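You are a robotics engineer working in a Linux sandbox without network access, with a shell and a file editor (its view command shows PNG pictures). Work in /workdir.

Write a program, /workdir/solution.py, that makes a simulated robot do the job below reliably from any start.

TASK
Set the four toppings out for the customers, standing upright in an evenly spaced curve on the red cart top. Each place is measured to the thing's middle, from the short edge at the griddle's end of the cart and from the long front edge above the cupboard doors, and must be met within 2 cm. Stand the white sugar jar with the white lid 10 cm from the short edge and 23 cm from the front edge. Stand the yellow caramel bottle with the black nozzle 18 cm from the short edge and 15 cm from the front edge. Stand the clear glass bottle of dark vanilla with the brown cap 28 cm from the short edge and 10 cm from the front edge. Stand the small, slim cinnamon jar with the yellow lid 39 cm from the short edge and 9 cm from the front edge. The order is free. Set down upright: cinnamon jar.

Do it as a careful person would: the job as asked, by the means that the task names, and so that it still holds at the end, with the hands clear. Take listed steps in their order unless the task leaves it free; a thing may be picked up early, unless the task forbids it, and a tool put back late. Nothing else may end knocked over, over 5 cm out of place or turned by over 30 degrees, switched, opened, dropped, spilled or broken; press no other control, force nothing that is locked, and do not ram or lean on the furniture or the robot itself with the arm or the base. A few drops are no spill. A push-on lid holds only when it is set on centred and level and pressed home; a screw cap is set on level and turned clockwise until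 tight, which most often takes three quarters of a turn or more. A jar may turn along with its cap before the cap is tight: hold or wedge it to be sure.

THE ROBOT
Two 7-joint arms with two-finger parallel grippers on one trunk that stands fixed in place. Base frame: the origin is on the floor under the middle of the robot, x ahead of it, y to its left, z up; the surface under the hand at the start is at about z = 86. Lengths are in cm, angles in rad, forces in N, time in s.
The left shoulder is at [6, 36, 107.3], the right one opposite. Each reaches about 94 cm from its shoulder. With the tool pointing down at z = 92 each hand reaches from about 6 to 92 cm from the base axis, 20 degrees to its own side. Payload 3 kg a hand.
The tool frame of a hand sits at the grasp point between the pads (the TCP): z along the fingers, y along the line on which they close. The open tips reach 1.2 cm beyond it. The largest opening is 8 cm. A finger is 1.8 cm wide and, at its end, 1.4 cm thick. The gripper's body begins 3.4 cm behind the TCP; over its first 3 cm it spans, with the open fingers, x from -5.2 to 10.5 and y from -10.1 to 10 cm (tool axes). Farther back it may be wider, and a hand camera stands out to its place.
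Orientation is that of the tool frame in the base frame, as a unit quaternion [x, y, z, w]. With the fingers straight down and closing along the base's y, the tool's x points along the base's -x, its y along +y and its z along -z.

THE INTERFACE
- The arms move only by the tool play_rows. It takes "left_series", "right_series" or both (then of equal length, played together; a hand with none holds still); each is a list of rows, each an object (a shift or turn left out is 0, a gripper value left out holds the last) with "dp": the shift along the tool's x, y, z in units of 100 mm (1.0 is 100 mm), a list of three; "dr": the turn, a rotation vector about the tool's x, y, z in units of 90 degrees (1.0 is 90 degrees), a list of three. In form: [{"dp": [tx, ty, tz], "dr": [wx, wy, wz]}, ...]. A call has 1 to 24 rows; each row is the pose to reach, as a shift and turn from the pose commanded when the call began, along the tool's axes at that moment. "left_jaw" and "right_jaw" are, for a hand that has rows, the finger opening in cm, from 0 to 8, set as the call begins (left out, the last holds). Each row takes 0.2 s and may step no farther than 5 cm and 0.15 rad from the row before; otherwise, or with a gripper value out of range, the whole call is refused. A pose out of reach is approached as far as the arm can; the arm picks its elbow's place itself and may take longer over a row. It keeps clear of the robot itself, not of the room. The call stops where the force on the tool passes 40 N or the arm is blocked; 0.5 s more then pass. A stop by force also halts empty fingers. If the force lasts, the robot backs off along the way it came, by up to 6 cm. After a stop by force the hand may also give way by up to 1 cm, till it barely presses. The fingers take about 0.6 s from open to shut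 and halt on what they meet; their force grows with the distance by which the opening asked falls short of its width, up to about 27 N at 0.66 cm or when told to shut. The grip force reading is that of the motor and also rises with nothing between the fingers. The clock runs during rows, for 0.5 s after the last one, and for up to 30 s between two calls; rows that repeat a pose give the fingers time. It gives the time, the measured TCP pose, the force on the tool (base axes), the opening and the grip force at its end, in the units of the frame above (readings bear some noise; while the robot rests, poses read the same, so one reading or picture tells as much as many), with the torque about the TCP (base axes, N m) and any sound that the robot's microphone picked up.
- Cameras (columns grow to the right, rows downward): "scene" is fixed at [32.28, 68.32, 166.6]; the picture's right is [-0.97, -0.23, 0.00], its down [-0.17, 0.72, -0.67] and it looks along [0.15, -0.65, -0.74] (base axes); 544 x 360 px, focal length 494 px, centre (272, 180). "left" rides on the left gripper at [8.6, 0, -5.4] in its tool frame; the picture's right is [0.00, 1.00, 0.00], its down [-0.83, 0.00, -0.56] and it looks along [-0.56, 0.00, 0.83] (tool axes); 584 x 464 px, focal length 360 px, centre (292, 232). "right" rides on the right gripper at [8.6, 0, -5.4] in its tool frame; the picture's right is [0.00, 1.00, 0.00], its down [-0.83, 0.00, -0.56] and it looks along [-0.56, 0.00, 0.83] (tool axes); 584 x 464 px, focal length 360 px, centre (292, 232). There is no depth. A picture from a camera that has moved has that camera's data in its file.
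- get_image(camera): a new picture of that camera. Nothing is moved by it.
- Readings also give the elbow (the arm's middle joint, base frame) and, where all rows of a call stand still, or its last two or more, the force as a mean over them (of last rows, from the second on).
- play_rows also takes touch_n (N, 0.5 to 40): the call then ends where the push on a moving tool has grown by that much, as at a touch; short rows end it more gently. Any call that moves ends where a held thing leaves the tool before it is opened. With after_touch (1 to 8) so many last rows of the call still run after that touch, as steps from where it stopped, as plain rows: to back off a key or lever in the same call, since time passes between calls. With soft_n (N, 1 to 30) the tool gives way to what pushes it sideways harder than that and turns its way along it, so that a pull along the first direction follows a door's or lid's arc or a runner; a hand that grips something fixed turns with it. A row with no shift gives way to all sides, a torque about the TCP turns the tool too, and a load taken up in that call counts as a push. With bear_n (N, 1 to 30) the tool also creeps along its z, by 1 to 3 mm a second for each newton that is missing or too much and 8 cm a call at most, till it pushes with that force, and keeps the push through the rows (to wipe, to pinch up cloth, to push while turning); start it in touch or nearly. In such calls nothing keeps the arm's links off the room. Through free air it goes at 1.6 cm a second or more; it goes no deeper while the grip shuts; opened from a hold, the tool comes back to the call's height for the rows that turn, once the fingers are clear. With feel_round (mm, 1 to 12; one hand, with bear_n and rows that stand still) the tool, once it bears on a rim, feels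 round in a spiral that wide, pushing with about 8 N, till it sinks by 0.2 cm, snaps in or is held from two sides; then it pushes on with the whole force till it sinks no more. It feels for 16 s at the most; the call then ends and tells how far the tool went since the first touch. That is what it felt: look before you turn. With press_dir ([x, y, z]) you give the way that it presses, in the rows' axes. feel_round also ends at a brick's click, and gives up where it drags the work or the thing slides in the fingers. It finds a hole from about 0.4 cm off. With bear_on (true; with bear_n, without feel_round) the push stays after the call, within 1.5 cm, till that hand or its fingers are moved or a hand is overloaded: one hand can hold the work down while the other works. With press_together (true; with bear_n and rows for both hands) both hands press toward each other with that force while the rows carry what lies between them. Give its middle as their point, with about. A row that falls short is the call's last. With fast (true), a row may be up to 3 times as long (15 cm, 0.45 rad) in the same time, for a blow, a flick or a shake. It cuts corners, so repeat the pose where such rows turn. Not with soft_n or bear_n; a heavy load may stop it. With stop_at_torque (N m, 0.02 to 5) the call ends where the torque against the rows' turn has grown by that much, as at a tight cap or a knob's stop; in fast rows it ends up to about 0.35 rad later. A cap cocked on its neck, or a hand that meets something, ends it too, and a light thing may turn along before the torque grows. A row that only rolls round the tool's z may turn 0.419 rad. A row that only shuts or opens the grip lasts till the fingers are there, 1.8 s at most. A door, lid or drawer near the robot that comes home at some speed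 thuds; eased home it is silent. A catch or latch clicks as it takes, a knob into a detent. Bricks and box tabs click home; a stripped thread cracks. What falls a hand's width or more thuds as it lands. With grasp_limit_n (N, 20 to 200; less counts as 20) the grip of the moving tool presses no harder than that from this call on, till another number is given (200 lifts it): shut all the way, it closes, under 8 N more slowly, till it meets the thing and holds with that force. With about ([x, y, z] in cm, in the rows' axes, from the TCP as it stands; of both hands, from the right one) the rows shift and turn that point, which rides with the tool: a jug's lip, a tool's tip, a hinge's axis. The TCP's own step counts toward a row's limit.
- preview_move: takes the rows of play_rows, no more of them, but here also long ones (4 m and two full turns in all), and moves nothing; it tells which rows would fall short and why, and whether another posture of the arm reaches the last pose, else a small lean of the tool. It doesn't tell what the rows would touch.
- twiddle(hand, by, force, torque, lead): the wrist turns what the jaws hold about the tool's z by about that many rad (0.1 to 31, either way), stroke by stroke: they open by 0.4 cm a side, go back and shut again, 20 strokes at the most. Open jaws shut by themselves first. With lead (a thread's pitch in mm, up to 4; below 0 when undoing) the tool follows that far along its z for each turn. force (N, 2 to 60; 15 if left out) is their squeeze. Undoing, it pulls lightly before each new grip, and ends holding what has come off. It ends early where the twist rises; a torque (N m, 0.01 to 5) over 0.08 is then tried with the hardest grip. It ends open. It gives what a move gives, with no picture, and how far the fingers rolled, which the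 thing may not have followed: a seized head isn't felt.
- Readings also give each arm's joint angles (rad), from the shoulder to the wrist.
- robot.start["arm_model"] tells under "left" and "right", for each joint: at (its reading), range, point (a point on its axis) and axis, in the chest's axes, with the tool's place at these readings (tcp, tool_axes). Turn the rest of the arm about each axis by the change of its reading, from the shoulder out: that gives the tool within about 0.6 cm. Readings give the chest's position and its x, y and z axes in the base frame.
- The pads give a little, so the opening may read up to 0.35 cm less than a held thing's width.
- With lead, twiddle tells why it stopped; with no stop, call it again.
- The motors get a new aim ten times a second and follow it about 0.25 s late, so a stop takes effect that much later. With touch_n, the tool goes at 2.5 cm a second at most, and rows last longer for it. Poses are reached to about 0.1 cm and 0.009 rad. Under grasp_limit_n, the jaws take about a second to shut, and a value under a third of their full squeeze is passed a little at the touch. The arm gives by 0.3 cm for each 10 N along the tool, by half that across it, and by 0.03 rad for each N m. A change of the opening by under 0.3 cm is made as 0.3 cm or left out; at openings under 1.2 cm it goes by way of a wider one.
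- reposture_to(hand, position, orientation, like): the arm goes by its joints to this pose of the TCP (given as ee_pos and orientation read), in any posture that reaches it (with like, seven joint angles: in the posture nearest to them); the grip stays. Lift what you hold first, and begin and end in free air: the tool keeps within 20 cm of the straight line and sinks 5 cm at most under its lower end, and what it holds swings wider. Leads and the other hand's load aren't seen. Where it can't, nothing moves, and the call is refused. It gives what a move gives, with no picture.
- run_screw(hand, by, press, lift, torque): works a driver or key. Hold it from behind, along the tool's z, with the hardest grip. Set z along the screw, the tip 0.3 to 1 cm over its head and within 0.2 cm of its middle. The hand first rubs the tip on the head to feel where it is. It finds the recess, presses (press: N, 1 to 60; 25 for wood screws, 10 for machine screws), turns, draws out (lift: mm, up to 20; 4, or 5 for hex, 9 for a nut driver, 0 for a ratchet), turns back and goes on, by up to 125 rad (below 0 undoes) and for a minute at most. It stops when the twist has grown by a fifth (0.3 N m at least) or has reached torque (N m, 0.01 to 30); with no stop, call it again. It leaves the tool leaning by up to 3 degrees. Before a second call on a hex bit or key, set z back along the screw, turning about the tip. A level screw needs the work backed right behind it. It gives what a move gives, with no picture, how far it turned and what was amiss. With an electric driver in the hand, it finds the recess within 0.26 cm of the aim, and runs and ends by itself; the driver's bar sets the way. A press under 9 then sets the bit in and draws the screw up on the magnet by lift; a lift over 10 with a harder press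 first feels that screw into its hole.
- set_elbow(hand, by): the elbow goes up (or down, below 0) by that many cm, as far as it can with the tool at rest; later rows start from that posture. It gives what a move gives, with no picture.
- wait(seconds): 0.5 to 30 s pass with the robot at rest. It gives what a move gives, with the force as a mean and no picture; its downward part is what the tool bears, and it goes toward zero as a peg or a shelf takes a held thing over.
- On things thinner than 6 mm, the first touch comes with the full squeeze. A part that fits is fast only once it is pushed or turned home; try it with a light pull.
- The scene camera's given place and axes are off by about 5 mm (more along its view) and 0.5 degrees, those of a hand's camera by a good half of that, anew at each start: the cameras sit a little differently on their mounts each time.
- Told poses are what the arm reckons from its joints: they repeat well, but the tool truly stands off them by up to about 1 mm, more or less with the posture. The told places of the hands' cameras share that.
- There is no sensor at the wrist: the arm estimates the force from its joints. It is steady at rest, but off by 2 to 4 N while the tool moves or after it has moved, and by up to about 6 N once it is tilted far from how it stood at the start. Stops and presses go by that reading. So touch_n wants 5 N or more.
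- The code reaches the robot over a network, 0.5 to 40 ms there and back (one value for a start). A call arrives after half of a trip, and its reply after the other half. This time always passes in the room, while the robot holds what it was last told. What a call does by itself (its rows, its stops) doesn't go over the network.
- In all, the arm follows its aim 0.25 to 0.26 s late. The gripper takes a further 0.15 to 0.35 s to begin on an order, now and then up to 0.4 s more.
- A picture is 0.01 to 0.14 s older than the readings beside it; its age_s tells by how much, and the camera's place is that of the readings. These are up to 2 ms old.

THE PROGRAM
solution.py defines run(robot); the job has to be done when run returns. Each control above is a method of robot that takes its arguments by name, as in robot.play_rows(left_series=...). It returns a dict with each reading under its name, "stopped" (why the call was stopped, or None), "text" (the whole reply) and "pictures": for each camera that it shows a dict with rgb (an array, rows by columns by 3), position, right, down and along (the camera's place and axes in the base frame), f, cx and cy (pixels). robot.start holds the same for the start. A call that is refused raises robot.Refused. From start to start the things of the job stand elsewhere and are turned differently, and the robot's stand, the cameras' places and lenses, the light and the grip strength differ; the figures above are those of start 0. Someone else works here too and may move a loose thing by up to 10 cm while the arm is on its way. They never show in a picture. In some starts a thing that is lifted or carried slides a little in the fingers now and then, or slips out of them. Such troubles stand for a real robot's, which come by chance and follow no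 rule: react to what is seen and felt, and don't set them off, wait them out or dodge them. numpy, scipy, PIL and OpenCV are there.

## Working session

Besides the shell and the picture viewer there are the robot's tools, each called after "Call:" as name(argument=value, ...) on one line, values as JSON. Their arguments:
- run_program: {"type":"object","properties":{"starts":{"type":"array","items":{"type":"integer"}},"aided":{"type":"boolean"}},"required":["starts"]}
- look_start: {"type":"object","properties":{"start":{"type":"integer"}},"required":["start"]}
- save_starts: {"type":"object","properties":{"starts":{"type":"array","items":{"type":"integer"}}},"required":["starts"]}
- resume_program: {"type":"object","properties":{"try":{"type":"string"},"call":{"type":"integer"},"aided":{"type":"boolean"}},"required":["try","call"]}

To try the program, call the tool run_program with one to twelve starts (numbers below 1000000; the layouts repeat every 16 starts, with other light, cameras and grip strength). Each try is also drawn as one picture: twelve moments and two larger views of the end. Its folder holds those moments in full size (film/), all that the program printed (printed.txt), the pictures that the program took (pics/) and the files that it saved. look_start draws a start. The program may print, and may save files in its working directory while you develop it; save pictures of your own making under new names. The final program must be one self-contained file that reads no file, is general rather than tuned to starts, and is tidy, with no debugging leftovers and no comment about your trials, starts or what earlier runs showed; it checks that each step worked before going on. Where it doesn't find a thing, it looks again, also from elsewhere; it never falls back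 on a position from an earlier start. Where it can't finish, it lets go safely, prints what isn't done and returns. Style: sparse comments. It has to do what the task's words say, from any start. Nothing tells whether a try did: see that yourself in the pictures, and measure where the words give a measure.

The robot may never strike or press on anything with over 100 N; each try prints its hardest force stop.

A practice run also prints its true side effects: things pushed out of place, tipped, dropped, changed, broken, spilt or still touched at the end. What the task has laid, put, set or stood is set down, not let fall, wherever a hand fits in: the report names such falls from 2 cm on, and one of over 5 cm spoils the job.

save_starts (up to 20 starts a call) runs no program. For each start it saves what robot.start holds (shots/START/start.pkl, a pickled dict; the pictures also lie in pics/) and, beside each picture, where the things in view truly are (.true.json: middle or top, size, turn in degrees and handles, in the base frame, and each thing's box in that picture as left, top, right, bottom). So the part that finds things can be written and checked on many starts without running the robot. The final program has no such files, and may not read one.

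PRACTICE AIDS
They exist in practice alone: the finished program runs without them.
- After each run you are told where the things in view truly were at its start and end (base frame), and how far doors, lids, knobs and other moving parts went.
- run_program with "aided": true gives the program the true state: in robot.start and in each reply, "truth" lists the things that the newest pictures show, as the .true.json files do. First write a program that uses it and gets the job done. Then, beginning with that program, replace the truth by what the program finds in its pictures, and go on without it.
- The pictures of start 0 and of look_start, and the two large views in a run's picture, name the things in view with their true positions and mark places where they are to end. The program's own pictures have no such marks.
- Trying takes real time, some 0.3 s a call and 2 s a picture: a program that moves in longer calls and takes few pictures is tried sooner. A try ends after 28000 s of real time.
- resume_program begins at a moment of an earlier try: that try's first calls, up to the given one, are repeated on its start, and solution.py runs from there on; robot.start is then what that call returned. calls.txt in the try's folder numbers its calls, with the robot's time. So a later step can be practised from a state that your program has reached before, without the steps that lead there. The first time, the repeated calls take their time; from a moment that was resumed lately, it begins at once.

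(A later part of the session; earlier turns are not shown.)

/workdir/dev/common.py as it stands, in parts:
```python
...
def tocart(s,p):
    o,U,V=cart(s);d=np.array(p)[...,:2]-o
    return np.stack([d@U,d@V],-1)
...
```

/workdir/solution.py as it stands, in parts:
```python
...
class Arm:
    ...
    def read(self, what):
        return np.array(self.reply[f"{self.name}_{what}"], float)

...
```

Call:
run_program(starts=[1600,1601,1602,1603,1604,1605,1606,1607])

```text
start 1600: the program ran to its end; ended at 230 s after 141 calls; force stops 0; side effects: none; picture: runs/016_start1600/film.png
truly, at the start (base frame, cm): vanilla bottle middle [34.6, -9.8, 93.7], turned -85.0 degrees; cart front strip top [32.0, -86.0, 86.0], turned -90.0 degrees; caramel sauce bottle middle [46.6, 21.2, 92.1], turned -165.0 degrees; sugar jar middle [76.6, 16.5, 92.8], turned 21.0 degrees; cinnamon jar middle [42.6, 0.0, 91.0], turned -166.0 degrees; ladle middle [51.3, -27.0, 104.6], turned -140.0 degrees; black nozzle cap middle [46.6, 21.2, 100.2], turned -165.0 degrees; white sugar lid middle [76.6, 16.5, 99.4], turned 21.0 degrees; crepe griddle middle [68.6, -28.5, 94.2], turned -90.0 degrees; paper tray middle [65.4, 5.3, 98.1], turned -86.0 degrees; paper tray middle [65.4, 5.3, 97.9], turned -86.0 degrees; paper tray middle [65.4, 5.3, 97.7], turned -86.0 degrees; paper tray middle [65.4, 5.3, 97.5], turned -86.0 degrees; paper tray middle [65.4, 5.3, 97.3], turned -86.0 degrees; paper tray middle [65.4, 5.3, 97.1], turned -86.0 degrees; paper tray pack middle [65.4, 5.3, 94.0], turned -86.0 degrees
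truly, at the end (base frame, cm): vanilla bottle middle [29.5, -0.2, 93.7], turned -71.0 degrees; cart front strip top [32.0, -86.0, 86.0], turned -90.0 degrees; caramel sauce bottle middle [34.5, 9.7, 92.1], turned -83.0 degrees; sugar jar middle [42.4, 17.7, 92.8], turned -36.0 degrees; cinnamon jar middle [28.5, -11.5, 91.0], turned -171.0 degrees; ladle middle [51.3, -27.0, 104.6], turned -140.0 degrees; white sugar lid middle [42.4, 17.7, 99.4], turned -36.0 degrees; black nozzle cap middle [34.5, 9.7, 100.2], turned -83.0 degrees; thermostat dial middle [45.7, -28.5, 93.3], turned to 0.0 degrees (shut 0.0, open 240.0); lid middle [28.5, -11.5, 95.4], turned -171.0 degrees; griddle power switch middle [46.4, -40.0, 93.4], turned to -14.0 degrees (shut -14.0, open 14.0); brown vanilla cap middle [29.5, -0.2, 100.9], turned -71.0 degrees; crepe griddle middle [68.6, -28.5, 94.2], turned -90.0 degrees; paper tray middle [65.4, 5.3, 98.1], turned -86.0 degrees; paper tray middle [65.4, 5.3, 97.9], turned -86.0 degrees; paper tray middle [65.4, 5.3, 97.7], turned -86.0 degrees
truly, parts that move: thermostat dial turns from 0 (shut) to 240 (open) degrees: 0 at the start, 0 to 0 on the way, 0 at the end; griddle power switch turns from -14 (shut) to 14 (open) degrees: -14 at the start, -14 to -14 on the way, -14 at the end
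Done: the sugar jar stands 9.8 cm from the short edge and 22.8 cm from the front edge
Done: the caramel bottle stands 17.9 cm from the short edge and 14.9 cm from the front edge
Done: the vanilla bottle stands 27.8 cm from the short edge and 9.8 cm from the front edge
Done: the cinnamon jar stands 39.0 cm from the short edge and 9.1 cm from the front edge

start 1601: the program ran to its end; ended at 201 s after 133 calls; force stops 0; side effects: none; picture: runs/016_start1601/film.png
truly, at the start (base frame, cm): vanilla bottle middle [26.3, -67.5, 93.7], turned -175.0 degrees; caramel sauce bottle middle [47.1, -25.4, 92.1], turned 104.0 degrees; sugar jar middle [76.6, -28.5, 92.8], turned 21.0 degrees; cinnamon jar middle [36.7, -43.3, 91.0], turned 30.0 degrees; lid middle [36.7, -43.3, 95.4], turned 30.0 degrees; black nozzle cap middle [47.1, -25.4, 100.2], turned 104.0 degrees; brown vanilla cap middle [26.3, -67.5, 100.9], turned -175.0 degrees; paper tray middle [65.4, -39.7, 98.1], turned -86.0 degrees; paper tray middle [65.4, -39.7, 97.9], turned -86.0 degrees; paper tray middle [65.4, -39.7, 97.7], turned -86.0 degrees; paper tray middle [65.4, -39.7, 97.5], turned -86.0 degrees; paper tray middle [65.4, -39.7, 97.3], turned -86.0 degrees; paper tray middle [65.4, -39.7, 97.1], turned -86.0 degrees; paper tray pack middle [65.4, -39.7, 94.0], turned -86.0 degrees; ladle middle [51.3, -71.9, 104.6], turned -140.0 degrees; paper tray pack middle [65.4, -39.7, 88.7], turned -86.0 degrees
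truly, at the end (base frame, cm): vanilla bottle middle [29.7, -45.6, 93.7], turned -169.0 degrees; cart front strip top [32.0, -131.0, 86.0], turned -90.0 degrees; caramel sauce bottle middle [34.6, -35.4, 92.1], turned 106.0 degrees; sugar jar middle [42.7, -27.7, 92.8], turned 43.0 degrees; cinnamon jar middle [28.7, -56.5, 91.0], turned 61.0 degrees; brown vanilla cap middle [29.7, -45.6, 100.9], turned -169.0 degrees; lid middle [28.7, -56.5, 95.4], turned 61.0 degrees; black nozzle cap middle [34.6, -35.4, 100.2], turned 106.0 degrees; ladle middle [51.3, -71.9, 104.6], turned -140.0 degrees; thermostat dial middle [45.7, -73.5, 93.3], turned to 0.0 degrees (shut 0.0, open 240.0); white sugar lid middle [42.7, -27.7, 99.4], turned 43.0 degrees
truly, parts that move: thermostat dial turns from 0 (shut) to 240 (open) degrees: 0 at the start, 0 to 0 on the way, 0 at the end; griddle power switch turns from -14 (shut) to 14 (open) degrees: -14 at the start, -14 to -14 on the way, -14 at the end
Done: the sugar jar stands 10.2 cm from the short edge and 23.0 cm from the front edge
Done: the caramel bottle stands 17.9 cm from the short edge and 15.1 cm from the front edge
Done: the vanilla bottle stands 28.1 cm from the short edge and 10.1 cm from the front edge
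Done: the cinnamon jar stands 39.0 cm from the short edge and 9.0 cm from the front edge

start 1602: the program ran to its end; ended at 195 s after 126 calls; force stops 0; side effects: none; picture: runs/016_start1602/film.png
truly, at the start (base frame, cm): vanilla bottle middle [66.1, -27.5, 93.7], turned -78.0 degrees; caramel sauce bottle middle [50.8, 23.8, 92.1], turned -81.0 degrees; sugar jar middle [70.8, 37.5, 92.8], turned 66.0 degrees; cinnamon jar middle [57.2, 12.4, 91.0], turned -101.0 degrees; black nozzle cap middle [50.8, 23.8, 100.2], turned -81.0 degrees; brown vanilla cap middle [66.1, -27.5, 100.9], turned -78.0 degrees; lid middle [57.2, 12.4, 95.4], turned -101.0 degrees; white sugar lid middle [70.8, 37.5, 99.4], turned 66.0 degrees; paper tray middle [70.8, 21.7, 98.1], turned -41.0 degrees; paper tray middle [70.8, 21.7, 97.9], turned -41.0 degrees; paper tray middle [70.8, 21.7, 97.7], turned -41.0 degrees; paper tray middle [70.8, 21.7, 97.5], turned -41.0 degrees; paper tray middle [70.8, 21.7, 97.3], turned -41.0 degrees; paper tray middle [70.8, 21.7, 97.1], turned -41.0 degrees; ladle middle [83.6, -11.1, 104.6], turned -95.0 degrees; paper tray pack middle [70.8, 21.7, 94.0], turned -41.0 degrees
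truly, at the end (base frame, cm): vanilla bottle middle [49.6, -7.8, 93.7], turned -69.0 degrees; caramel sauce bottle middle [46.1, 2.7, 92.1], turned -30.0 degrees; sugar jar middle [46.1, 13.9, 92.8], turned 111.0 degrees; cinnamon jar middle [56.9, -16.5, 91.0], turned -152.0 degrees; white sugar lid middle [46.1, 13.9, 99.4], turned 111.0 degrees; brown vanilla cap middle [49.6, -7.8, 100.9], turned -69.0 degrees; lid middle [56.9, -16.5, 95.4], turned -152.0 degrees; black nozzle cap middle [46.1, 2.7, 100.2], turned -30.0 degrees; paper tray middle [70.8, 21.7, 98.1], turned -41.0 degrees; paper tray middle [70.8, 21.7, 97.9], turned -41.0 degrees; paper tray middle [70.8, 21.7, 97.7], turned -41.0 degrees; paper tray middle [70.8, 21.7, 97.5], turned -41.0 degrees; paper tray middle [70.8, 21.7, 97.3], turned -41.0 degrees; paper tray middle [70.8, 21.7, 97.1], turned -41.0 degrees
truly, parts that move: thermostat dial turns from 0 (shut) to 240 (open) degrees: 0 at the start, 0 to 0 on the way, 0 at the end; griddle power switch turns from -14 (shut) to 14 (open) degrees: -14 at the start, -14 to -14 on the way, -14 at the end
Done: the sugar jar stands 10.1 cm from the short edge and 22.8 cm from the front edge
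Done: the caramel bottle stands 18.0 cm from the short edge and 15.0 cm from the front edge
Done: the vanilla bottle stands 28.0 cm from the short edge and 9.9 cm from the front edge
Done: the cinnamon jar stands 39.3 cm from the short edge and 9.1 cm from the front edge

start 1603: the program ran to its end; ended at 388 s after 258 calls; force stops 0; side effects: none; picture: runs/016_start1603/film.png
truly, at the start (base frame, cm): vanilla bottle middle [68.0, -10.6, 93.7], turned -66.0 degrees; caramel sauce bottle middle [62.2, 29.4, 92.1], turned -14.0 degrees; sugar jar middle [81.4, 41.1, 92.8], turned 66.0 degrees; cinnamon jar middle [72.4, 11.5, 91.0], turned -127.0 degrees; brown vanilla cap middle [68.0, -10.6, 100.9], turned -66.0 degrees; black nozzle cap middle [62.2, 29.4, 100.2], turned -14.0 degrees; lid middle [72.4, 11.5, 95.4], turned -127.0 degrees; paper tray middle [81.4, 25.2, 98.1], turned -41.0 degrees; paper tray middle [81.4, 25.2, 97.9], turned -41.0 degrees; paper tray middle [81.4, 25.2, 97.7], turned -41.0 degrees; paper tray middle [81.4, 25.2, 97.5], turned -41.0 degrees; paper tray middle [81.4, 25.2, 97.3], turned -41.0 degrees; paper tray middle [81.4, 25.2, 97.1], turned -41.0 degrees; white sugar lid middle [81.4, 41.1, 99.4], turned 66.0 degrees; paper tray pack middle [81.4, 25.2, 94.0], turned -41.0 degrees; paper tray pack middle [81.4, 25.2, 88.7], turned -41.0 degrees
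truly, at the end (base frame, cm): vanilla bottle middle [60.1, -4.3, 93.7], turned -74.0 degrees; cart front strip top [122.3, -62.9, 86.0], turned -45.0 degrees; caramel sauce bottle middle [56.6, 6.0, 92.1], turned 97.0 degrees; sugar jar middle [56.6, 17.6, 92.8], turned 102.0 degrees; cinnamon jar middle [67.4, -12.8, 91.0], turned 125.0 degrees; white sugar lid middle [56.6, 17.6, 99.4], turned 102.0 degrees; brown vanilla cap middle [60.1, -4.3, 100.9], turned -74.0 degrees
truly, parts that move: thermostat dial turns from 0 (shut) to 240 (open) degrees: 0 at the start, 0 to 0 on the way, 0 at the end; griddle power switch turns from -14 (shut) to 14 (open) degrees: -14 at the start, -14 to -14 on the way, -14 at the end
Looking again: stopped in row 3 (right hand): the held thing left the tool; the commanded pose is now the measured one
Looking again: stopped in row 6 (left hand): the held thing left the tool; the commanded pose is now the measured one
Looking again: the cinnamon jar stands a little off
Looking again: stopped in row 2 (right hand): the held thing left the tool; the commanded pose is now the measured one
Done: the sugar jar stands 10.0 cm from the short edge and 23.0 cm from the front edge
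Done: the caramel bottle stands 18.2 cm from the short edge and 14.7 cm from the front edge
Done: the vanilla bottle stands 28.0 cm from the short edge and 10.0 cm from the front edge
Done: the cinnamon jar stands 39.2 cm from the short edge and 9.2 cm from the front edge

start 1604: the program ran to its end; ended at 218 s after 139 calls; force stops 0; side effects: none; picture: runs/016_start1604/film.png
truly, at the start (base frame, cm): vanilla bottle middle [28.4, -10.1, 93.7], turned 166.0 degrees; cart front strip top [37.0, -91.0, 86.0], turned -90.0 degrees; caramel sauce bottle middle [54.5, 16.4, 92.1], turned -92.0 degrees; sugar jar middle [81.6, 11.5, 92.8], turned 21.0 degrees; cinnamon jar middle [44.5, -3.2, 91.0], turned -149.0 degrees; ladle middle [56.3, -32.0, 104.6], turned -140.0 degrees; black nozzle cap middle [54.5, 16.4, 100.2], turned -92.0 degrees; paper tray middle [70.4, 0.3, 98.1], turned -86.0 degrees; paper tray middle [70.4, 0.3, 97.9], turned -86.0 degrees; paper tray middle [70.4, 0.3, 97.7], turned -86.0 degrees; paper tray middle [70.4, 0.3, 97.5], turned -86.0 degrees; paper tray middle [70.4, 0.3, 97.3], turned -86.0 degrees; paper tray middle [70.4, 0.3, 97.1], turned -86.0 degrees; crepe griddle middle [73.6, -33.5, 94.2], turned -90.0 degrees; paper tray pack middle [70.4, 0.3, 94.0], turned -86.0 degrees; paper tray pack middle [70.4, 0.3, 88.7], turned -86.0 degrees
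truly, at the end (base frame, cm): vanilla bottle middle [34.6, -5.6, 93.7], turned 174.0 degrees; cart front strip top [37.0, -91.0, 86.0], turned -90.0 degrees; caramel sauce bottle middle [39.5, 4.4, 92.1], turned -8.0 degrees; sugar jar middle [47.5, 12.3, 92.8], turned 54.0 degrees; cinnamon jar middle [33.4, -16.8, 91.0], turned -139.0 degrees; ladle middle [56.3, -32.0, 104.6], turned -140.0 degrees; white sugar lid middle [47.5, 12.3, 99.4], turned 54.0 degrees; lid middle [33.4, -16.8, 95.4], turned -139.0 degrees; thermostat dial middle [50.7, -33.5, 93.3], turned to 0.0 degrees (shut 0.0, open 240.0); black nozzle cap middle [39.5, 4.4, 100.2], turned -8.0 degrees; brown vanilla cap middle [34.6, -5.6, 100.9], turned 174.0 degrees; griddle power switch middle [51.4, -45.0, 93.4], turned to -14.0 degrees (shut -14.0, open 14.0)
truly, parts that move: thermostat dial turns from 0 (shut) to 240 (open) degrees: 0 at the start, 0 to 0 on the way, 0 at the end; griddle power switch turns from -14 (shut) to 14 (open) degrees: -14 at the start, -14 to -14 on the way, -14 at the end
Done: the sugar jar stands 10.1 cm from the short edge and 23.1 cm from the front edge
Done: the caramel bottle stands 18.0 cm from the short edge and 15.1 cm from the front edge
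Done: the vanilla bottle stands 27.9 cm from the short edge and 10.0 cm from the front edge
Done: the cinnamon jar stands 39.0 cm from the short edge and 9.0 cm from the front edge

start 1605: the program ran to its end; ended at 197 s after 127 calls; force stops 0; side effects: none; picture: runs/016_start1605/film.png
truly, at the start (base frame, cm): vanilla bottle middle [76.8, -24.7, 93.7], turned 75.0 degrees; caramel sauce bottle middle [64.0, 26.3, 92.1], turned 83.0 degrees; sugar jar middle [81.4, 41.1, 92.8], turned 66.0 degrees; cinnamon jar middle [63.6, 4.6, 91.0], turned 42.0 degrees; black nozzle cap middle [64.0, 26.3, 100.2], turned 83.0 degrees; lid middle [63.6, 4.6, 95.4], turned 42.0 degrees; brown vanilla cap middle [76.8, -24.7, 100.9], turned 75.0 degrees; paper tray middle [81.4, 25.3, 98.1], turned -41.0 degrees; paper tray middle [81.4, 25.3, 97.9], turned -41.0 degrees; paper tray middle [81.4, 25.3, 97.7], turned -41.0 degrees; paper tray middle [81.4, 25.3, 97.5], turned -41.0 degrees; paper tray middle [81.4, 25.3, 97.3], turned -41.0 degrees; paper tray middle [81.4, 25.3, 97.1], turned -41.0 degrees; white sugar lid middle [81.4, 41.1, 99.4], turned 66.0 degrees; paper tray pack middle [81.4, 25.3, 94.0], turned -41.0 degrees; ladle middle [94.2, -7.5, 104.6], turned -95.0 degrees
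truly, at the end (base frame, cm): vanilla bottle middle [60.1, -4.2, 93.7], turned 81.0 degrees; cart front strip top [122.4, -62.9, 86.0], turned -45.0 degrees; caramel sauce bottle middle [56.8, 6.4, 92.1], turned 46.0 degrees; sugar jar middle [56.6, 17.6, 92.8], turned 101.0 degrees; cinnamon jar middle [67.2, -12.5, 91.0], turned 32.0 degrees; white sugar lid middle [56.6, 17.6, 99.4], turned 101.0 degrees; brown vanilla cap middle [60.1, -4.2, 100.9], turned 81.0 degrees
truly, parts that move: thermostat dial turns from 0 (shut) to 240 (open) degrees: 0 at the start, 0 to 0 on the way, 0 at the end; griddle power switch turns from -14 (shut) to 14 (open) degrees: -14 at the start, -14 to -14 on the way, -14 at the end
Done: the sugar jar stands 10.1 cm from the short edge and 22.9 cm from the front edge
Done: the caramel bottle stands 18.3 cm from the short edge and 15.0 cm from the front edge
Done: the vanilla bottle stands 28.1 cm from the short edge and 9.9 cm from the front edge
Done: the cinnamon jar stands 38.9 cm from the short edge and 9.0 cm from the front edge

start 1606: the program ran to its end; ended at 211 s after 129 calls; force stops 0; side effects: none; picture: runs/016_start1606/film.png
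truly, at the start (base frame, cm): vanilla bottle middle [75.8, 5.4, 93.7], turned -153.0 degrees; caramel sauce bottle middle [66.5, 29.0, 92.1], turned -129.0 degrees; sugar jar middle [84.9, 44.6, 92.8], turned 66.0 degrees; cinnamon jar middle [70.8, 14.7, 91.0], turned -176.0 degrees; brown vanilla cap middle [75.8, 5.4, 100.9], turned -153.0 degrees; black nozzle cap middle [66.5, 29.0, 100.2], turned -129.0 degrees; lid middle [70.8, 14.7, 95.4], turned -176.0 degrees; ladle middle [97.7, -4.0, 104.6], turned -95.0 degrees; thermostat dial middle [94.9, -9.0, 93.3], turned to 0.0 degrees (shut 0.0, open 240.0); griddle power switch middle [103.5, -16.6, 93.4], turned to -14.0 degrees (shut -14.0, open 14.0)
truly, at the end (base frame, cm): vanilla bottle middle [63.6, -0.8, 93.7], turned 168.0 degrees; cart front strip top [125.9, -59.3, 86.0], turned -45.0 degrees; caramel sauce bottle middle [60.2, 9.8, 92.1], turned -148.0 degrees; sugar jar middle [60.3, 21.0, 92.8], turned -136.0 degrees; cinnamon jar middle [70.6, -9.3, 91.0], turned -163.0 degrees; white sugar lid middle [60.3, 21.0, 99.4], turned -136.0 degrees
truly, parts that move: thermostat dial turns from 0 (shut) to 240 (open) degrees: 0 at the start, 0 to 0 on the way, 0 at the end; griddle power switch turns from -14 (shut) to 14 (open) degrees: -14 at the start, -14 to -14 on the way, -14 at the end
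Done: the sugar jar stands 10.3 cm from the short edge and 23.1 cm from the front edge
Done: the caramel bottle stands 18.1 cm from the short edge and 15.1 cm from the front edge
Done: the vanilla bottle stands 27.9 cm from the short edge and 10.1 cm from the front edge
Done: the cinnamon jar stands 39.0 cm from the short edge and 9.0 cm from the front edge

start 1607: the program ran to its end; ended at 193 s after 128 calls; force stops 0; side effects: none; picture: runs/016_start1607/film.png
truly, at the start (base frame, cm): vanilla bottle middle [82.4, -29.1, 93.7], turned 41.0 degrees; caramel sauce bottle middle [56.1, 22.0, 92.1], turned 17.0 degrees; sugar jar middle [77.8, 37.5, 92.8], turned 66.0 degrees; cinnamon jar middle [62.4, 1.3, 91.0], turned -71.0 degrees; black nozzle cap middle [56.1, 22.0, 100.2], turned 17.0 degrees; brown vanilla cap middle [82.4, -29.1, 100.9], turned 41.0 degrees; white sugar lid middle [77.8, 37.5, 99.4], turned 66.0 degrees; paper tray middle [77.9, 21.7, 98.1], turned -41.0 degrees; paper tray middle [77.9, 21.7, 97.9], turned -41.0 degrees; paper tray middle [77.9, 21.7, 97.7], turned -41.0 degrees; paper tray middle [77.9, 21.7, 97.5], turned -41.0 degrees; paper tray middle [77.9, 21.7, 97.3], turned -41.0 degrees; paper tray middle [77.9, 21.7, 97.1], turned -41.0 degrees; paper tray pack middle [77.9, 21.7, 94.0], turned -41.0 degrees; lid middle [62.4, 1.3, 95.4], turned -71.0 degrees; ladle middle [90.7, -11.1, 104.6], turned -95.0 degrees
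truly, at the end (base frame, cm): vanilla bottle middle [56.8, -7.8, 93.7], turned 81.0 degrees; cart front strip top [118.8, -66.5, 86.0], turned -45.0 degrees; caramel sauce bottle middle [53.3, 2.9, 92.1], turned 22.0 degrees; sugar jar middle [53.2, 14.0, 92.8], turned 114.0 degrees; cinnamon jar middle [63.9, -16.4, 91.0], turned -71.0 degrees; white sugar lid middle [53.2, 14.0, 99.4], turned 114.0 degrees; brown vanilla cap middle [56.8, -7.8, 100.9], turned 81.0 degrees; lid middle [63.9, -16.4, 95.4], turned -71.0 degrees; black nozzle cap middle [53.3, 2.9, 100.2], turned 22.0 degrees
truly, parts that move: thermostat dial turns from 0 (shut) to 240 (open) degrees: 0 at the start, 0 to 0 on the way, 0 at the end; griddle power switch turns from -14 (shut) to 14 (open) degrees: -14 at the start, -14 to -14 on the way, -14 at the end
Done: the sugar jar stands 9.9 cm from the short edge and 22.9 cm from the front edge
Done: the caramel bottle stands 17.9 cm from the short edge and 15.1 cm from the front edge
Done: the vanilla bottle stands 27.9 cm from the short edge and 10.0 cm from the front edge
Done: the cinnamon jar stands 39.1 cm from the short edge and 9.0 cm from the front edge
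```

```bash
cd /workdir; cd dev; cat > fin.py <<'E'
from common import *
G=np.array([(10,23),(18,15),(28,10),(39,9)])
R={1600:(42.4,17.7,34.5,9.7,29.5,-.2,28.5,-11.5),1601:(42.7,-27.7,34.6,-35.4,29.7,-45.6,28.7,-56.5),1602:(46.1,13.9,46.1,2.7,49.6,-7.8,56.9,-16.5),
1603:(56.6,17.6,56.6,6.0,60.1,-4.3,67.4,-12.8),1604:(47.5,12.3,39.5,4.4,34.6,-5.6,33.4,-16.8),1605:(56.6,17.6,56.8,6.4,60.1,-4.2,67.2,-12.5),
1606:(60.3,21,60.2,9.8,63.6,-.8,70.6,-9.3),1607:(53.2,14,53.3,2.9,56.8,-7.8,63.9,-16.4),
}
for s,r in R.items():
    p=tocart(s,np.reshape(r,(4,2)));print(s,'marks',np.linalg.norm(p-G,axis=1).round(1),'edges',np.linalg.norm(p-(.5,-.5)-G,axis=1).round(1))
E
python3 fin.py
```

```text
1600 marks [0.7 0.6 0.5 0.7] edges [0.2 0.2 0.3 0. ]
1601 marks [0.8 0.6 0.7 0.6] edges [0.3 0.1 0.2 0.2]
1602 marks [0.9 0.8 0.7 1. ] edges [0.3 0.2 0.1 0.4]
1603 marks [0.8 1.1 0.8 0.9] edges [0.1 0.4 0.1 0.2]
1604 marks [0.9 0.8 0.7 1. ] edges [0.2 0.1 0.1 0.3]
1605 marks [0.7 0.7 0.6 0.4] edges [0.  0.2 0.1 0.3]
1606 marks [1.  0.8 0.8 0.8] edges [0.3 0.2 0.1 0.2]
1607 marks [0.9 0.7 0.8 0.9] edges [0.3 0.3 0.3 0.3]
```

View /workdir/runs/016_start1603/film.png

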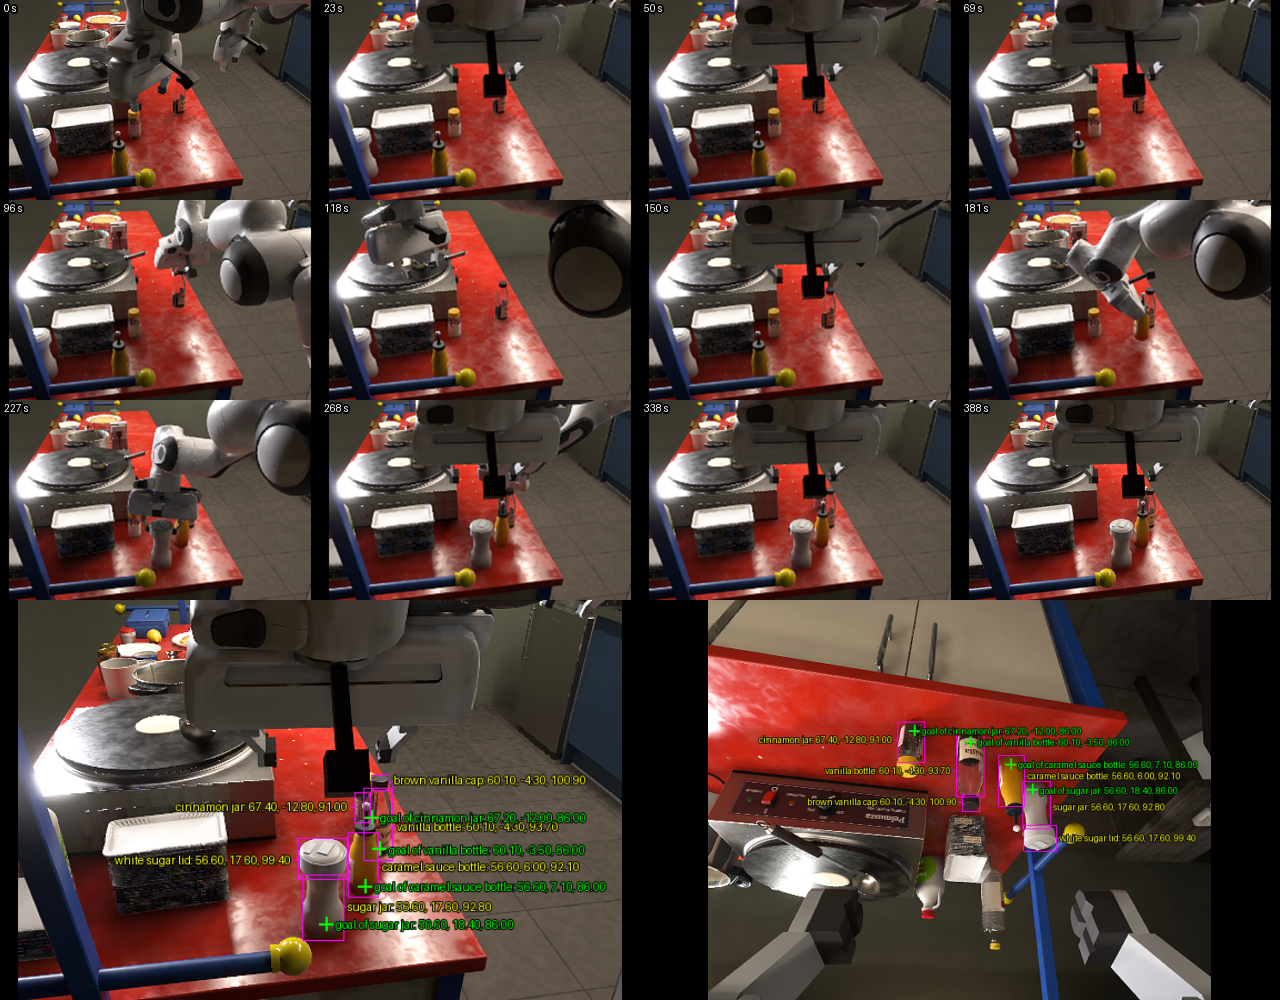

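Call:
run_program(starts=[1608,1609,1610,1611,1612,1613,1614,1615])

```text
start 1608: the program ran to its end; ended at 197 s after 127 calls; force stops 0; side effects: none; picture: runs/017_start1608/film.png
truly, at the start (base frame, cm): vanilla bottle middle [78.4, -30.3, 93.7], turned -95.0 degrees; caramel sauce bottle middle [60.1, 23.8, 92.1], turned 12.0 degrees; sugar jar middle [77.8, 37.6, 92.8], turned 66.0 degrees; cinnamon jar middle [65.6, 5.1, 91.0], turned -20.0 degrees; black nozzle cap middle [60.1, 23.8, 100.2], turned 12.0 degrees; lid middle [65.6, 5.1, 95.4], turned -20.0 degrees; brown vanilla cap middle [78.4, -30.3, 100.9], turned -95.0 degrees; white sugar lid middle [77.8, 37.6, 99.4], turned 66.0 degrees; paper tray middle [77.8, 21.7, 98.1], turned -41.0 degrees; paper tray middle [77.8, 21.7, 97.9], turned -41.0 degrees; paper tray middle [77.8, 21.7, 97.7], turned -41.0 degrees; paper tray middle [77.8, 21.7, 97.5], turned -41.0 degrees; paper tray middle [77.8, 21.7, 97.3], turned -41.0 degrees; paper tray middle [77.8, 21.7, 97.1], turned -41.0 degrees; paper tray pack middle [77.8, 21.7, 94.0], turned -41.0 degrees; ladle middle [90.7, -11.0, 104.6], turned -95.0 degrees
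truly, at the end (base frame, cm): vanilla bottle middle [56.8, -7.9, 93.7], turned -85.0 degrees; cart front strip top [118.8, -66.4, 86.0], turned -45.0 degrees; caramel sauce bottle middle [53.2, 2.8, 92.1], turned -27.0 degrees; sugar jar middle [53.3, 14.1, 92.8], turned 115.0 degrees; cinnamon jar middle [63.7, -16.2, 91.0], turned -21.0 degrees; white sugar lid middle [53.3, 14.1, 99.4], turned 115.0 degrees; brown vanilla cap middle [56.8, -7.9, 100.9], turned -85.0 degrees; lid middle [63.7, -16.2, 95.4], turned -21.0 degrees; black nozzle cap middle [53.2, 2.8, 100.2], turned -27.0 degrees
truly, parts that move: thermostat dial turns from 0 (shut) to 240 (open) degrees: 0 at the start, 0 to 0 on the way, 0 at the end; griddle power switch turns from -14 (shut) to 14 (open) degrees: -14 at the start, -14 to -14 on the way, -14 at the end
Done: the sugar jar stands 10.0 cm from the short edge and 23.1 cm from the front edge
Done: the caramel bottle stands 17.9 cm from the short edge and 15.0 cm from the front edge
Done: the vanilla bottle stands 28.1 cm from the short edge and 9.9 cm from the front edge
Done: the cinnamon jar stands 38.9 cm from the short edge and 9.0 cm from the front edge

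start 1609: the program ran to its end; ended at 200 s after 126 calls; force stops 0; side effects: none; picture: runs/017_start1609/film.png
truly, at the start (base frame, cm): vanilla bottle middle [81.0, -23.0, 93.7], turned 98.0 degrees; caramel sauce bottle middle [68.0, 22.9, 92.1], turned -140.0 degrees; sugar jar middle [84.9, 37.6, 92.8], turned 66.0 degrees; cinnamon jar middle [69.8, 1.4, 91.0], turned -45.0 degrees; black nozzle cap middle [68.0, 22.9, 100.2], turned -140.0 degrees; brown vanilla cap middle [81.0, -23.0, 100.9], turned 98.0 degrees; white sugar lid middle [84.9, 37.6, 99.4], turned 66.0 degrees; paper tray middle [84.9, 21.7, 98.1], turned -41.0 degrees; paper tray middle [84.9, 21.7, 97.9], turned -41.0 degrees; paper tray middle [84.9, 21.7, 97.7], turned -41.0 degrees; paper tray middle [84.9, 21.7, 97.5], turned -41.0 degrees; paper tray middle [84.9, 21.7, 97.3], turned -41.0 degrees; paper tray middle [84.9, 21.7, 97.1], turned -41.0 degrees; lid middle [69.8, 1.4, 95.4], turned -45.0 degrees; paper tray pack middle [84.9, 21.7, 94.0], turned -41.0 degrees; paper tray pack middle [84.9, 21.7, 88.7], turned -41.0 degrees
truly, at the end (base frame, cm): vanilla bottle middle [63.8, -7.6, 93.7], turned 100.0 degrees; cart front strip top [125.9, -66.4, 86.0], turned -45.0 degrees; caramel sauce bottle middle [60.2, 2.8, 92.1], turned -178.0 degrees; sugar jar middle [60.0, 14.3, 92.8], turned 102.0 degrees; cinnamon jar middle [70.7, -16.1, 91.0], turned -44.0 degrees; white sugar lid middle [60.0, 14.3, 99.4], turned 102.0 degrees; brown vanilla cap middle [63.8, -7.6, 100.9], turned 100.0 degrees
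truly, parts that move: thermostat dial turns from 0 (shut) to 240 (open) degrees: 0 at the start, 0 to 0 on the way, 0 at the end; griddle power switch turns from -14 (shut) to 14 (open) degrees: -14 at the start, -14 to -14 on the way, -14 at the end
Done: the sugar jar stands 9.9 cm from the short edge and 23.0 cm from the front edge
Done: the caramel bottle stands 18.1 cm from the short edge and 14.9 cm from the front edge
Done: the vanilla bottle stands 28.1 cm from the short edge and 10.0 cm from the front edge
Done: the cinnamon jar stands 39.0 cm from the short edge and 8.9 cm from the front edge

start 1610: the program ran to its end; ended at 195 s after 127 calls; force stops 0; side effects: none; picture: runs/017_start1610/film.png
truly, at the start (base frame, cm): vanilla bottle middle [71.6, -5.3, 93.7], turned -101.0 degrees; caramel sauce bottle middle [61.7, 26.7, 92.1], turned -62.0 degrees; sugar jar middle [81.4, 41.1, 92.8], turned 66.0 degrees; cinnamon jar middle [63.4, 3.8, 91.0], turned -117.0 degrees; black nozzle cap middle [61.7, 26.7, 100.2], turned -62.0 degrees; brown vanilla cap middle [71.6, -5.3, 100.9], turned -101.0 degrees; lid middle [63.4, 3.8, 95.4], turned -117.0 degrees; white sugar lid middle [81.4, 41.1, 99.4], turned 66.0 degrees; paper tray middle [81.4, 25.3, 98.1], turned -41.0 degrees; paper tray middle [81.4, 25.3, 97.9], turned -41.0 degrees; paper tray middle [81.4, 25.3, 97.7], turned -41.0 degrees; paper tray middle [81.4, 25.3, 97.5], turned -41.0 degrees; paper tray middle [81.4, 25.3, 97.3], turned -41.0 degrees; paper tray middle [81.4, 25.3, 97.1], turned -41.0 degrees; paper tray pack middle [81.4, 25.3, 94.0], turned -41.0 degrees; ladle middle [94.2, -7.5, 104.6], turned -95.0 degrees
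truly, at the end (base frame, cm): vanilla bottle middle [60.1, -4.4, 93.7], turned -106.0 degrees; cart front strip top [122.4, -62.9, 86.0], turned -45.0 degrees; caramel sauce bottle middle [56.7, 6.3, 92.1], turned -83.0 degrees; sugar jar middle [56.7, 17.5, 92.8], turned 102.0 degrees; cinnamon jar middle [67.1, -13.0, 91.0], turned -87.0 degrees; white sugar lid middle [56.7, 17.5, 99.4], turned 102.0 degrees; brown vanilla cap middle [60.1, -4.4, 100.9], turned -106.0 degrees
truly, parts that move: thermostat dial turns from 0 (shut) to 240 (open) degrees: 0 at the start, 0 to 0 on the way, 0 at the end; griddle power switch turns from -14 (shut) to 14 (open) degrees: -14 at the start, -14 to -14 on the way, -14 at the end
Done: the sugar jar stands 10.1 cm from the short edge and 23.0 cm from the front edge
Done: the caramel bottle stands 18.0 cm from the short edge and 15.2 cm from the front edge
Done: the vanilla bottle stands 27.9 cm from the short edge and 9.9 cm from the front edge
Done: the cinnamon jar stands 39.1 cm from the short edge and 8.9 cm from the front edge

start 1611: the program ran to its end; ended at 236 s after 155 calls; force stops 0; side effects: none; picture: runs/017_start1611/film.png
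truly, at the start (base frame, cm): vanilla bottle middle [41.9, -24.4, 93.7], turned 0.0 degrees; caramel sauce bottle middle [60.4, 19.3, 92.1], turned -156.0 degrees; sugar jar middle [86.6, 16.5, 92.8], turned 21.0 degrees; cinnamon jar middle [54.7, 5.9, 91.0], turned 21.0 degrees; ladle middle [61.3, -26.9, 104.6], turned -140.0 degrees; black nozzle cap middle [60.4, 19.3, 100.2], turned -156.0 degrees; brown vanilla cap middle [41.9, -24.4, 100.9], turned 0.0 degrees; thermostat dial middle [55.7, -28.5, 93.3], turned to 0.0 degrees (shut 0.0, open 240.0); lid middle [54.7, 5.9, 95.4], turned 21.0 degrees; paper tray middle [75.4, 5.3, 98.1], turned -86.0 degrees; paper tray middle [75.4, 5.3, 97.9], turned -86.0 degrees; paper tray middle [75.4, 5.3, 97.7], turned -86.0 degrees; paper tray middle [75.4, 5.3, 97.5], turned -86.0 degrees; paper tray middle [75.4, 5.3, 97.3], turned -86.0 degrees; paper tray middle [75.4, 5.3, 97.1], turned -86.0 degrees; paper tray pack middle [75.4, 5.3, 94.0], turned -86.0 degrees
truly, at the end (base frame, cm): vanilla bottle middle [39.5, -1.1, 93.7], turned 58.0 degrees; cart front strip top [42.0, -86.0, 86.0], turned -90.0 degrees; caramel sauce bottle middle [44.4, 9.1, 92.1], turned -173.0 degrees; sugar jar middle [52.6, 17.0, 92.8], turned 57.0 degrees; cinnamon jar middle [38.5, -11.9, 91.0], turned 16.0 degrees; ladle middle [61.3, -26.9, 104.6], turned -140.0 degrees; white sugar lid middle [52.6, 17.0, 99.4], turned 57.0 degrees; black nozzle cap middle [44.4, 9.1, 100.2], turned -173.0 degrees; lid middle [38.5, -11.9, 95.4], turned 16.0 degrees; thermostat dial middle [55.7, -28.5, 93.3], turned to 0.0 degrees (shut 0.0, open 240.0); griddle power switch middle [56.4, -40.0, 93.4], turned to -14.0 degrees (shut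 -14.0, open 14.0); brown vanilla cap middle [39.5, -1.1, 100.9], turned 58.0 degrees
truly, parts that move: thermostat dial turns from 0 (shut) to 240 (open) degrees: 0 at the start, 0 to 0 on the way, 0 at the end; griddle power switch turns from -14 (shut) to 14 (open) degrees: -14 at the start, -14 to -14 on the way, -14 at the end
Looking again: stopped in row 2 (left hand): the held thing left the tool; the commanded pose is now the measured one
Done: the sugar jar stands 10.1 cm from the short edge and 23.1 cm from the front edge
Done: the caramel bottle stands 18.0 cm from the short edge and 15.0 cm from the front edge
Done: the vanilla bottle stands 28.1 cm from the short edge and 10.0 cm from the front edge
Done: the cinnamon jar stands 39.1 cm from the short edge and 8.9 cm from the front edge

start 1612: the program ran to its end; ended at 206 s after 130 calls; force stops 0; side effects: none; picture: runs/017_start1612/film.png
truly, at the start (base frame, cm): vanilla bottle middle [58.6, -9.5, 93.7], turned 152.0 degrees; caramel sauce bottle middle [53.2, 27.6, 92.1], turned 91.0 degrees; sugar jar middle [70.8, 37.5, 92.8], turned 66.0 degrees; cinnamon jar middle [57.6, 11.5, 91.0], turned -118.0 degrees; brown vanilla cap middle [58.6, -9.5, 100.9], turned 152.0 degrees; black nozzle cap middle [53.2, 27.6, 100.2], turned 91.0 degrees; lid middle [57.6, 11.5, 95.4], turned -118.0 degrees; paper tray middle [70.8, 21.7, 98.1], turned -41.0 degrees; paper tray middle [70.8, 21.7, 97.9], turned -41.0 degrees; paper tray middle [70.8, 21.7, 97.7], turned -41.0 degrees; paper tray middle [70.8, 21.7, 97.5], turned -41.0 degrees; paper tray middle [70.8, 21.7, 97.3], turned -41.0 degrees; paper tray middle [70.8, 21.7, 97.1], turned -41.0 degrees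; white sugar lid middle [70.8, 37.5, 99.4], turned 66.0 degrees; paper tray pack middle [70.8, 21.7, 94.0], turned -41.0 degrees; ladle middle [83.6, -11.1, 104.6], turned -95.0 degrees
truly, at the end (base frame, cm): vanilla bottle middle [49.4, -7.8, 93.7], turned 159.0 degrees; caramel sauce bottle middle [46.1, 2.6, 92.1], turned 22.0 degrees; sugar jar middle [45.7, 14.0, 92.8], turned 110.0 degrees; cinnamon jar middle [56.3, -16.4, 91.0], turned 41.0 degrees; white sugar lid middle [45.7, 14.0, 99.4], turned 110.0 degrees; brown vanilla cap middle [49.4, -7.8, 100.9], turned 159.0 degrees; lid middle [56.3, -16.4, 95.4], turned 41.0 degrees; black nozzle cap middle [46.1, 2.6, 100.2], turned 22.0 degrees; paper tray middle [70.8, 21.7, 98.1], turned -41.0 degrees; paper tray middle [70.8, 21.7, 97.9], turned -41.0 degrees; paper tray middle [70.8, 21.7, 97.7], turned -41.0 degrees; paper tray middle [70.8, 21.7, 97.5], turned -41.0 degrees; paper tray middle [70.8, 21.7, 97.3], turned -41.0 degrees; paper tray middle [70.8, 21.7, 97.1], turned -41.0 degrees
truly, parts that move: thermostat dial turns from 0 (shut) to 240 (open) degrees: 0 at the start, 0 to 0 on the way, 0 at the end; griddle power switch turns from -14 (shut) to 14 (open) degrees: -14 at the start, -14 to -14 on the way, -14 at the end
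Done: the sugar jar stands 9.9 cm from the short edge and 22.9 cm from the front edge
Done: the caramel bottle stands 18.3 cm from the short edge and 14.9 cm from the front edge
Done: the vanilla bottle stands 28.1 cm from the short edge and 9.9 cm from the front edge
Done: the cinnamon jar stands 39.1 cm from the short edge and 8.6 cm from the front edge

start 1613: the program ran to its end; ended at 253 s after 163 calls; force stops 0; side effects: none; picture: runs/017_start1613/film.png
truly, at the start (base frame, cm): vanilla bottle middle [68.4, -12.9, 93.7], turned -179.0 degrees; caramel sauce bottle middle [65.1, 27.2, 92.1], turned 128.0 degrees; sugar jar middle [81.4, 41.1, 92.8], turned 66.0 degrees; cinnamon jar middle [70.4, 7.5, 91.0], turned 48.0 degrees; brown vanilla cap middle [68.4, -12.9, 100.9], turned -179.0 degrees; black nozzle cap middle [65.1, 27.2, 100.2], turned 128.0 degrees; white sugar lid middle [81.4, 41.1, 99.4], turned 66.0 degrees; paper tray middle [81.4, 25.3, 98.1], turned -41.0 degrees; paper tray middle [81.4, 25.3, 97.9], turned -41.0 degrees; paper tray middle [81.4, 25.3, 97.7], turned -41.0 degrees; paper tray middle [81.4, 25.3, 97.5], turned -41.0 degrees; paper tray middle [81.4, 25.3, 97.3], turned -41.0 degrees; paper tray middle [81.4, 25.3, 97.1], turned -41.0 degrees; paper tray pack middle [81.4, 25.3, 94.0], turned -41.0 degrees; lid middle [70.4, 7.5, 95.4], turned 48.0 degrees; paper tray pack middle [81.4, 25.3, 88.7], turned -41.0 degrees
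truly, at the end (base frame, cm): vanilla bottle middle [60.4, -4.7, 93.7], turned -177.0 degrees; cart front strip top [122.4, -62.9, 86.0], turned -45.0 degrees; caramel sauce bottle middle [56.7, 6.1, 92.1], turned 106.0 degrees; sugar jar middle [56.7, 17.4, 92.8], turned 102.0 degrees; cinnamon jar middle [67.3, -13.0, 91.0], turned -55.0 degrees; white sugar lid middle [56.7, 17.4, 99.4], turned 102.0 degrees; brown vanilla cap middle [60.4, -4.7, 100.9], turned -177.0 degrees
truly, parts that move: thermostat dial turns from 0 (shut) to 240 (open) degrees: 0 at the start, 0 to 0 on the way, 0 at the end; griddle power switch turns from -14 (shut) to 14 (open) degrees: -14 at the start, -14 to -14 on the way, -14 at the end
Looking again: stopped in row 8 (right hand): the held thing left the tool; the commanded pose is now the measured one
Done: the sugar jar stands 10.0 cm from the short edge and 23.0 cm from the front edge
Done: the caramel bottle stands 18.0 cm from the short edge and 15.1 cm from the front edge
Done: the vanilla bottle stands 28.2 cm from the short edge and 9.9 cm from the front edge
Done: the cinnamon jar stands 39.0 cm from the short edge and 8.9 cm from the front edge

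start 1614: the program ran to its end; ended at 220 s after 148 calls; force stops 0; side effects: none; picture: runs/017_start1614/film.png
truly, at the start (base frame, cm): vanilla bottle middle [61.2, -21.3, 93.7], turned 36.0 degrees; cart front strip top [111.7, -66.4, 86.0], turned -45.0 degrees; caramel sauce bottle middle [47.4, 20.8, 92.1], turned 19.0 degrees; sugar jar middle [70.8, 37.6, 92.8], turned 66.0 degrees; cinnamon jar middle [53.1, -0.9, 91.0], turned 119.0 degrees; brown vanilla cap middle [61.2, -21.3, 100.9], turned 36.0 degrees; black nozzle cap middle [47.4, 20.8, 100.2], turned 19.0 degrees; ladle middle [83.6, -11.0, 104.6], turned -95.0 degrees; white sugar lid middle [70.8, 37.6, 99.4], turned 66.0 degrees; paper tray middle [70.8, 21.7, 98.1], turned -41.0 degrees; paper tray middle [70.8, 21.7, 97.9], turned -41.0 degrees; paper tray middle [70.8, 21.7, 97.7], turned -41.0 degrees; paper tray middle [70.8, 21.7, 97.5], turned -41.0 degrees; paper tray middle [70.8, 21.7, 97.3], turned -41.0 degrees; paper tray middle [70.8, 21.7, 97.1], turned -41.0 degrees; thermostat dial middle [80.8, -16.0, 93.3], turned to 0.0 degrees (shut 0.0, open 240.0)
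truly, at the end (base frame, cm): vanilla bottle middle [49.6, -7.7, 93.7], turned 55.0 degrees; caramel sauce bottle middle [46.0, 2.8, 92.1], turned 60.0 degrees; sugar jar middle [46.2, 14.0, 92.8], turned 111.0 degrees; cinnamon jar middle [56.4, -16.4, 91.0], turned 118.0 degrees; white sugar lid middle [46.2, 14.0, 99.4], turned 111.0 degrees; brown vanilla cap middle [49.6, -7.7, 100.9], turned 55.0 degrees; lid middle [56.4, -16.4, 95.4], turned 118.0 degrees; black nozzle cap middle [46.0, 2.8, 100.2], turned 60.0 degrees; paper tray middle [70.8, 21.7, 98.1], turned -41.0 degrees; paper tray middle [70.8, 21.7, 97.9], turned -41.0 degrees; paper tray middle [70.8, 21.7, 97.7], turned -41.0 degrees; paper tray middle [70.8, 21.7, 97.5], turned -41.0 degrees; paper tray middle [70.8, 21.7, 97.3], turned -41.0 degrees; paper tray middle [70.8, 21.7, 97.1], turned -41.0 degrees
truly, parts that move: thermostat dial turns from 0 (shut) to 240 (open) degrees: 0 at the start, 0 to 0 on the way, 0 at the end; griddle power switch turns from -14 (shut) to 14 (open) degrees: -14 at the start, -14 to -14 on the way, -14 at the end
Done: the sugar jar stands 10.2 cm from the short edge and 23.1 cm from the front edge
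Done: the caramel bottle stands 18.0 cm from the short edge and 15.0 cm from the front edge
Done: the vanilla bottle stands 28.0 cm from the short edge and 10.1 cm from the front edge
Done: the cinnamon jar stands 38.9 cm from the short edge and 8.9 cm from the front edge

start 1615: the program ran to its end; ended at 203 s after 126 calls; force stops 0; side effects: none; picture: runs/017_start1615/film.png
truly, at the start (base frame, cm): vanilla bottle middle [74.7, -31.4, 93.7], turned -178.0 degrees; caramel sauce bottle middle [58.0, 22.6, 92.1], turned -45.0 degrees; sugar jar middle [74.3, 34.0, 92.8], turned 66.0 degrees; cinnamon jar middle [62.9, 1.6, 91.0], turned 11.0 degrees; black nozzle cap middle [58.0, 22.6, 100.2], turned -45.0 degrees; paper tray middle [74.3, 18.2, 98.1], turned -41.0 degrees; paper tray middle [74.3, 18.2, 97.9], turned -41.0 degrees; paper tray middle [74.3, 18.2, 97.7], turned -41.0 degrees; paper tray middle [74.3, 18.2, 97.5], turned -41.0 degrees; paper tray middle [74.3, 18.2, 97.3], turned -41.0 degrees; paper tray middle [74.3, 18.2, 97.1], turned -41.0 degrees; white sugar lid middle [74.3, 34.0, 99.4], turned 66.0 degrees; paper tray pack middle [74.3, 18.2, 94.0], turned -41.0 degrees; lid middle [62.9, 1.6, 95.4], turned 11.0 degrees; paper tray pack middle [74.3, 18.2, 88.7], turned -41.0 degrees; paper napkin middle [85.5, 37.9, 91.8], its own corners [[77.0, 37.6, 91.8], [85.8, 29.3, 91.8], [94.1, 38.1, 91.8], [85.2, 46.4, 91.8]], 100% lying open
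truly, at the end (base frame, cm): vanilla bottle middle [52.8, -11.1, 93.7], turned -168.0 degrees; caramel sauce bottle middle [49.5, -0.6, 92.1], turned -100.0 degrees; sugar jar middle [49.4, 10.6, 92.8], turned 97.0 degrees; cinnamon jar middle [60.2, -19.6, 91.0], turned 9.0 degrees; brown vanilla cap middle [52.8, -11.1, 100.9], turned -168.0 degrees; white sugar lid middle [49.4, 10.6, 99.4], turned 97.0 degrees; lid middle [60.2, -19.6, 95.4], turned 9.0 degrees; black nozzle cap middle [49.5, -0.6, 100.2], turned -100.0 degrees
truly, parts that move: thermostat dial turns from 0 (shut) to 240 (open) degrees: 0 at the start, 0 to 0 on the way, 0 at the end; griddle power switch turns from -14 (shut) to 14 (open) degrees: -14 at the start, -14 to -14 on the way, -14 at the end
Done: the sugar jar stands 9.9 cm from the short edge and 22.9 cm from the front edge
Done: the caramel bottle stands 18.0 cm from the short edge and 15.0 cm from the front edge
Done: the vanilla bottle stands 27.8 cm from the short edge and 9.9 cm from the front edge
Done: the cinnamon jar stands 39.0 cm from the short edge and 9.2 cm from the front edge
```

```bash
cd /workdir; cd dev; python3 - <<'E'
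s=open('fin.py').read()
s=s.replace("\n}","""
1608:(53.3,14.1,53.2,2.8,56.8,-7.9,63.7,-16.2),1609:(60,14.3,60.2,2.8,63.8,-7.6,70.7,-16.1),1610:(56.7,17.5,56.7,6.3,60.1,-4.4,67.1,-13),
1611:(52.6,17,44.4,9.1,39.5,-1.1,38.5,-11.9),1612:(45.7,14,46.1,2.6,49.4,-7.8,56.3,-16.4),1613:(56.7,17.4,56.7,6.1,60.4,-4.7,67.3,-13),
1614:(46.2,14,46,2.8,49.6,-7.7,56.4,-16.4),1615:(49.4,10.6,49.5,-.6,52.8,-11.1,60.2,-19.6),
}""");open('fin.py','w').write(s)
E
python3 fin.py | tail -8; python3 - <<'E'
import cv2,glob,numpy as np
ims=[cv2.resize(cv2.imread(f)[600:,640:],None,fx=.6,fy=.6,interpolation=cv2.INTER_AREA)[:,36:348] for f in sorted(glob.glob('/workdir/runs/017*/film.png'))]
cv2.imwrite('o.png',np.vstack([np.hstack(ims[:4]),np.hstack(ims[4:])]))
E
cd ..; cmp solution.py runs/017_start1615/solution.py && echo same; grep -nE "open\(|pickle|truth|log\(|imwrite|import " solution.py; tail -16 solution.py
```

```text
1608 marks [0.8 0.7 0.8 0.6] edges [0.2 0.1 0.2 0.1]
1609 marks [0.5 0.7 0.6 0.5] edges [0.2 0.1 0.3 0.2]
1610 marks [0.9 0.8 0.9 1. ] edges [0.3 0.2 0.2 0.3]
1611 marks [1.1 1.1 1.2 1. ] edges [0.5 0.4 0.6 0.4]
1612 marks [0.9 0.9 0.7 0.9] edges [0.3 0.3 0.1 0.3]
1613 marks [0.9 0.9 1.2 0.9] edges [0.3 0.3 0.5 0.3]
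1614 marks [0.9 0.7 0.6 0.9] edges [0.3 0.  0.1 0.2]
1615 marks [0.7 0.6 0.6 0.5] edges [0.1 0.1 0.3 0.2]
same
7:import contextlib
8:import itertools
9:from dataclasses import dataclass
11:import cv2
12:import numpy as np
13:from scipy import ndimage
14:from scipy.optimize import least_squares
15:from scipy.spatial.transform import Rotation
            worked = way is not None and self.attempt(way)
            self.survey(() if worked and not self.done else MAIN_SPOTS)


def run(robot):
    job = Job(robot)
    try:
        job.work()
    except (Unfinished, robot.Refused) as trouble:
        print(f"Stopping: {trouble}")
    for thing in job.things:
        if thing.foot is None:
            print(f"NOT DONE: the {thing.name} was not found")
        else:
            print(f"{'Done' if thing.placed else 'NOT DONE'}: the {thing.name} {'stands' if thing.upright else 'lies'} "
                  f"{thing.foot[0]:.1f} cm from the short edge and {thing.foot[1]:.1f} cm from the front edge")
```

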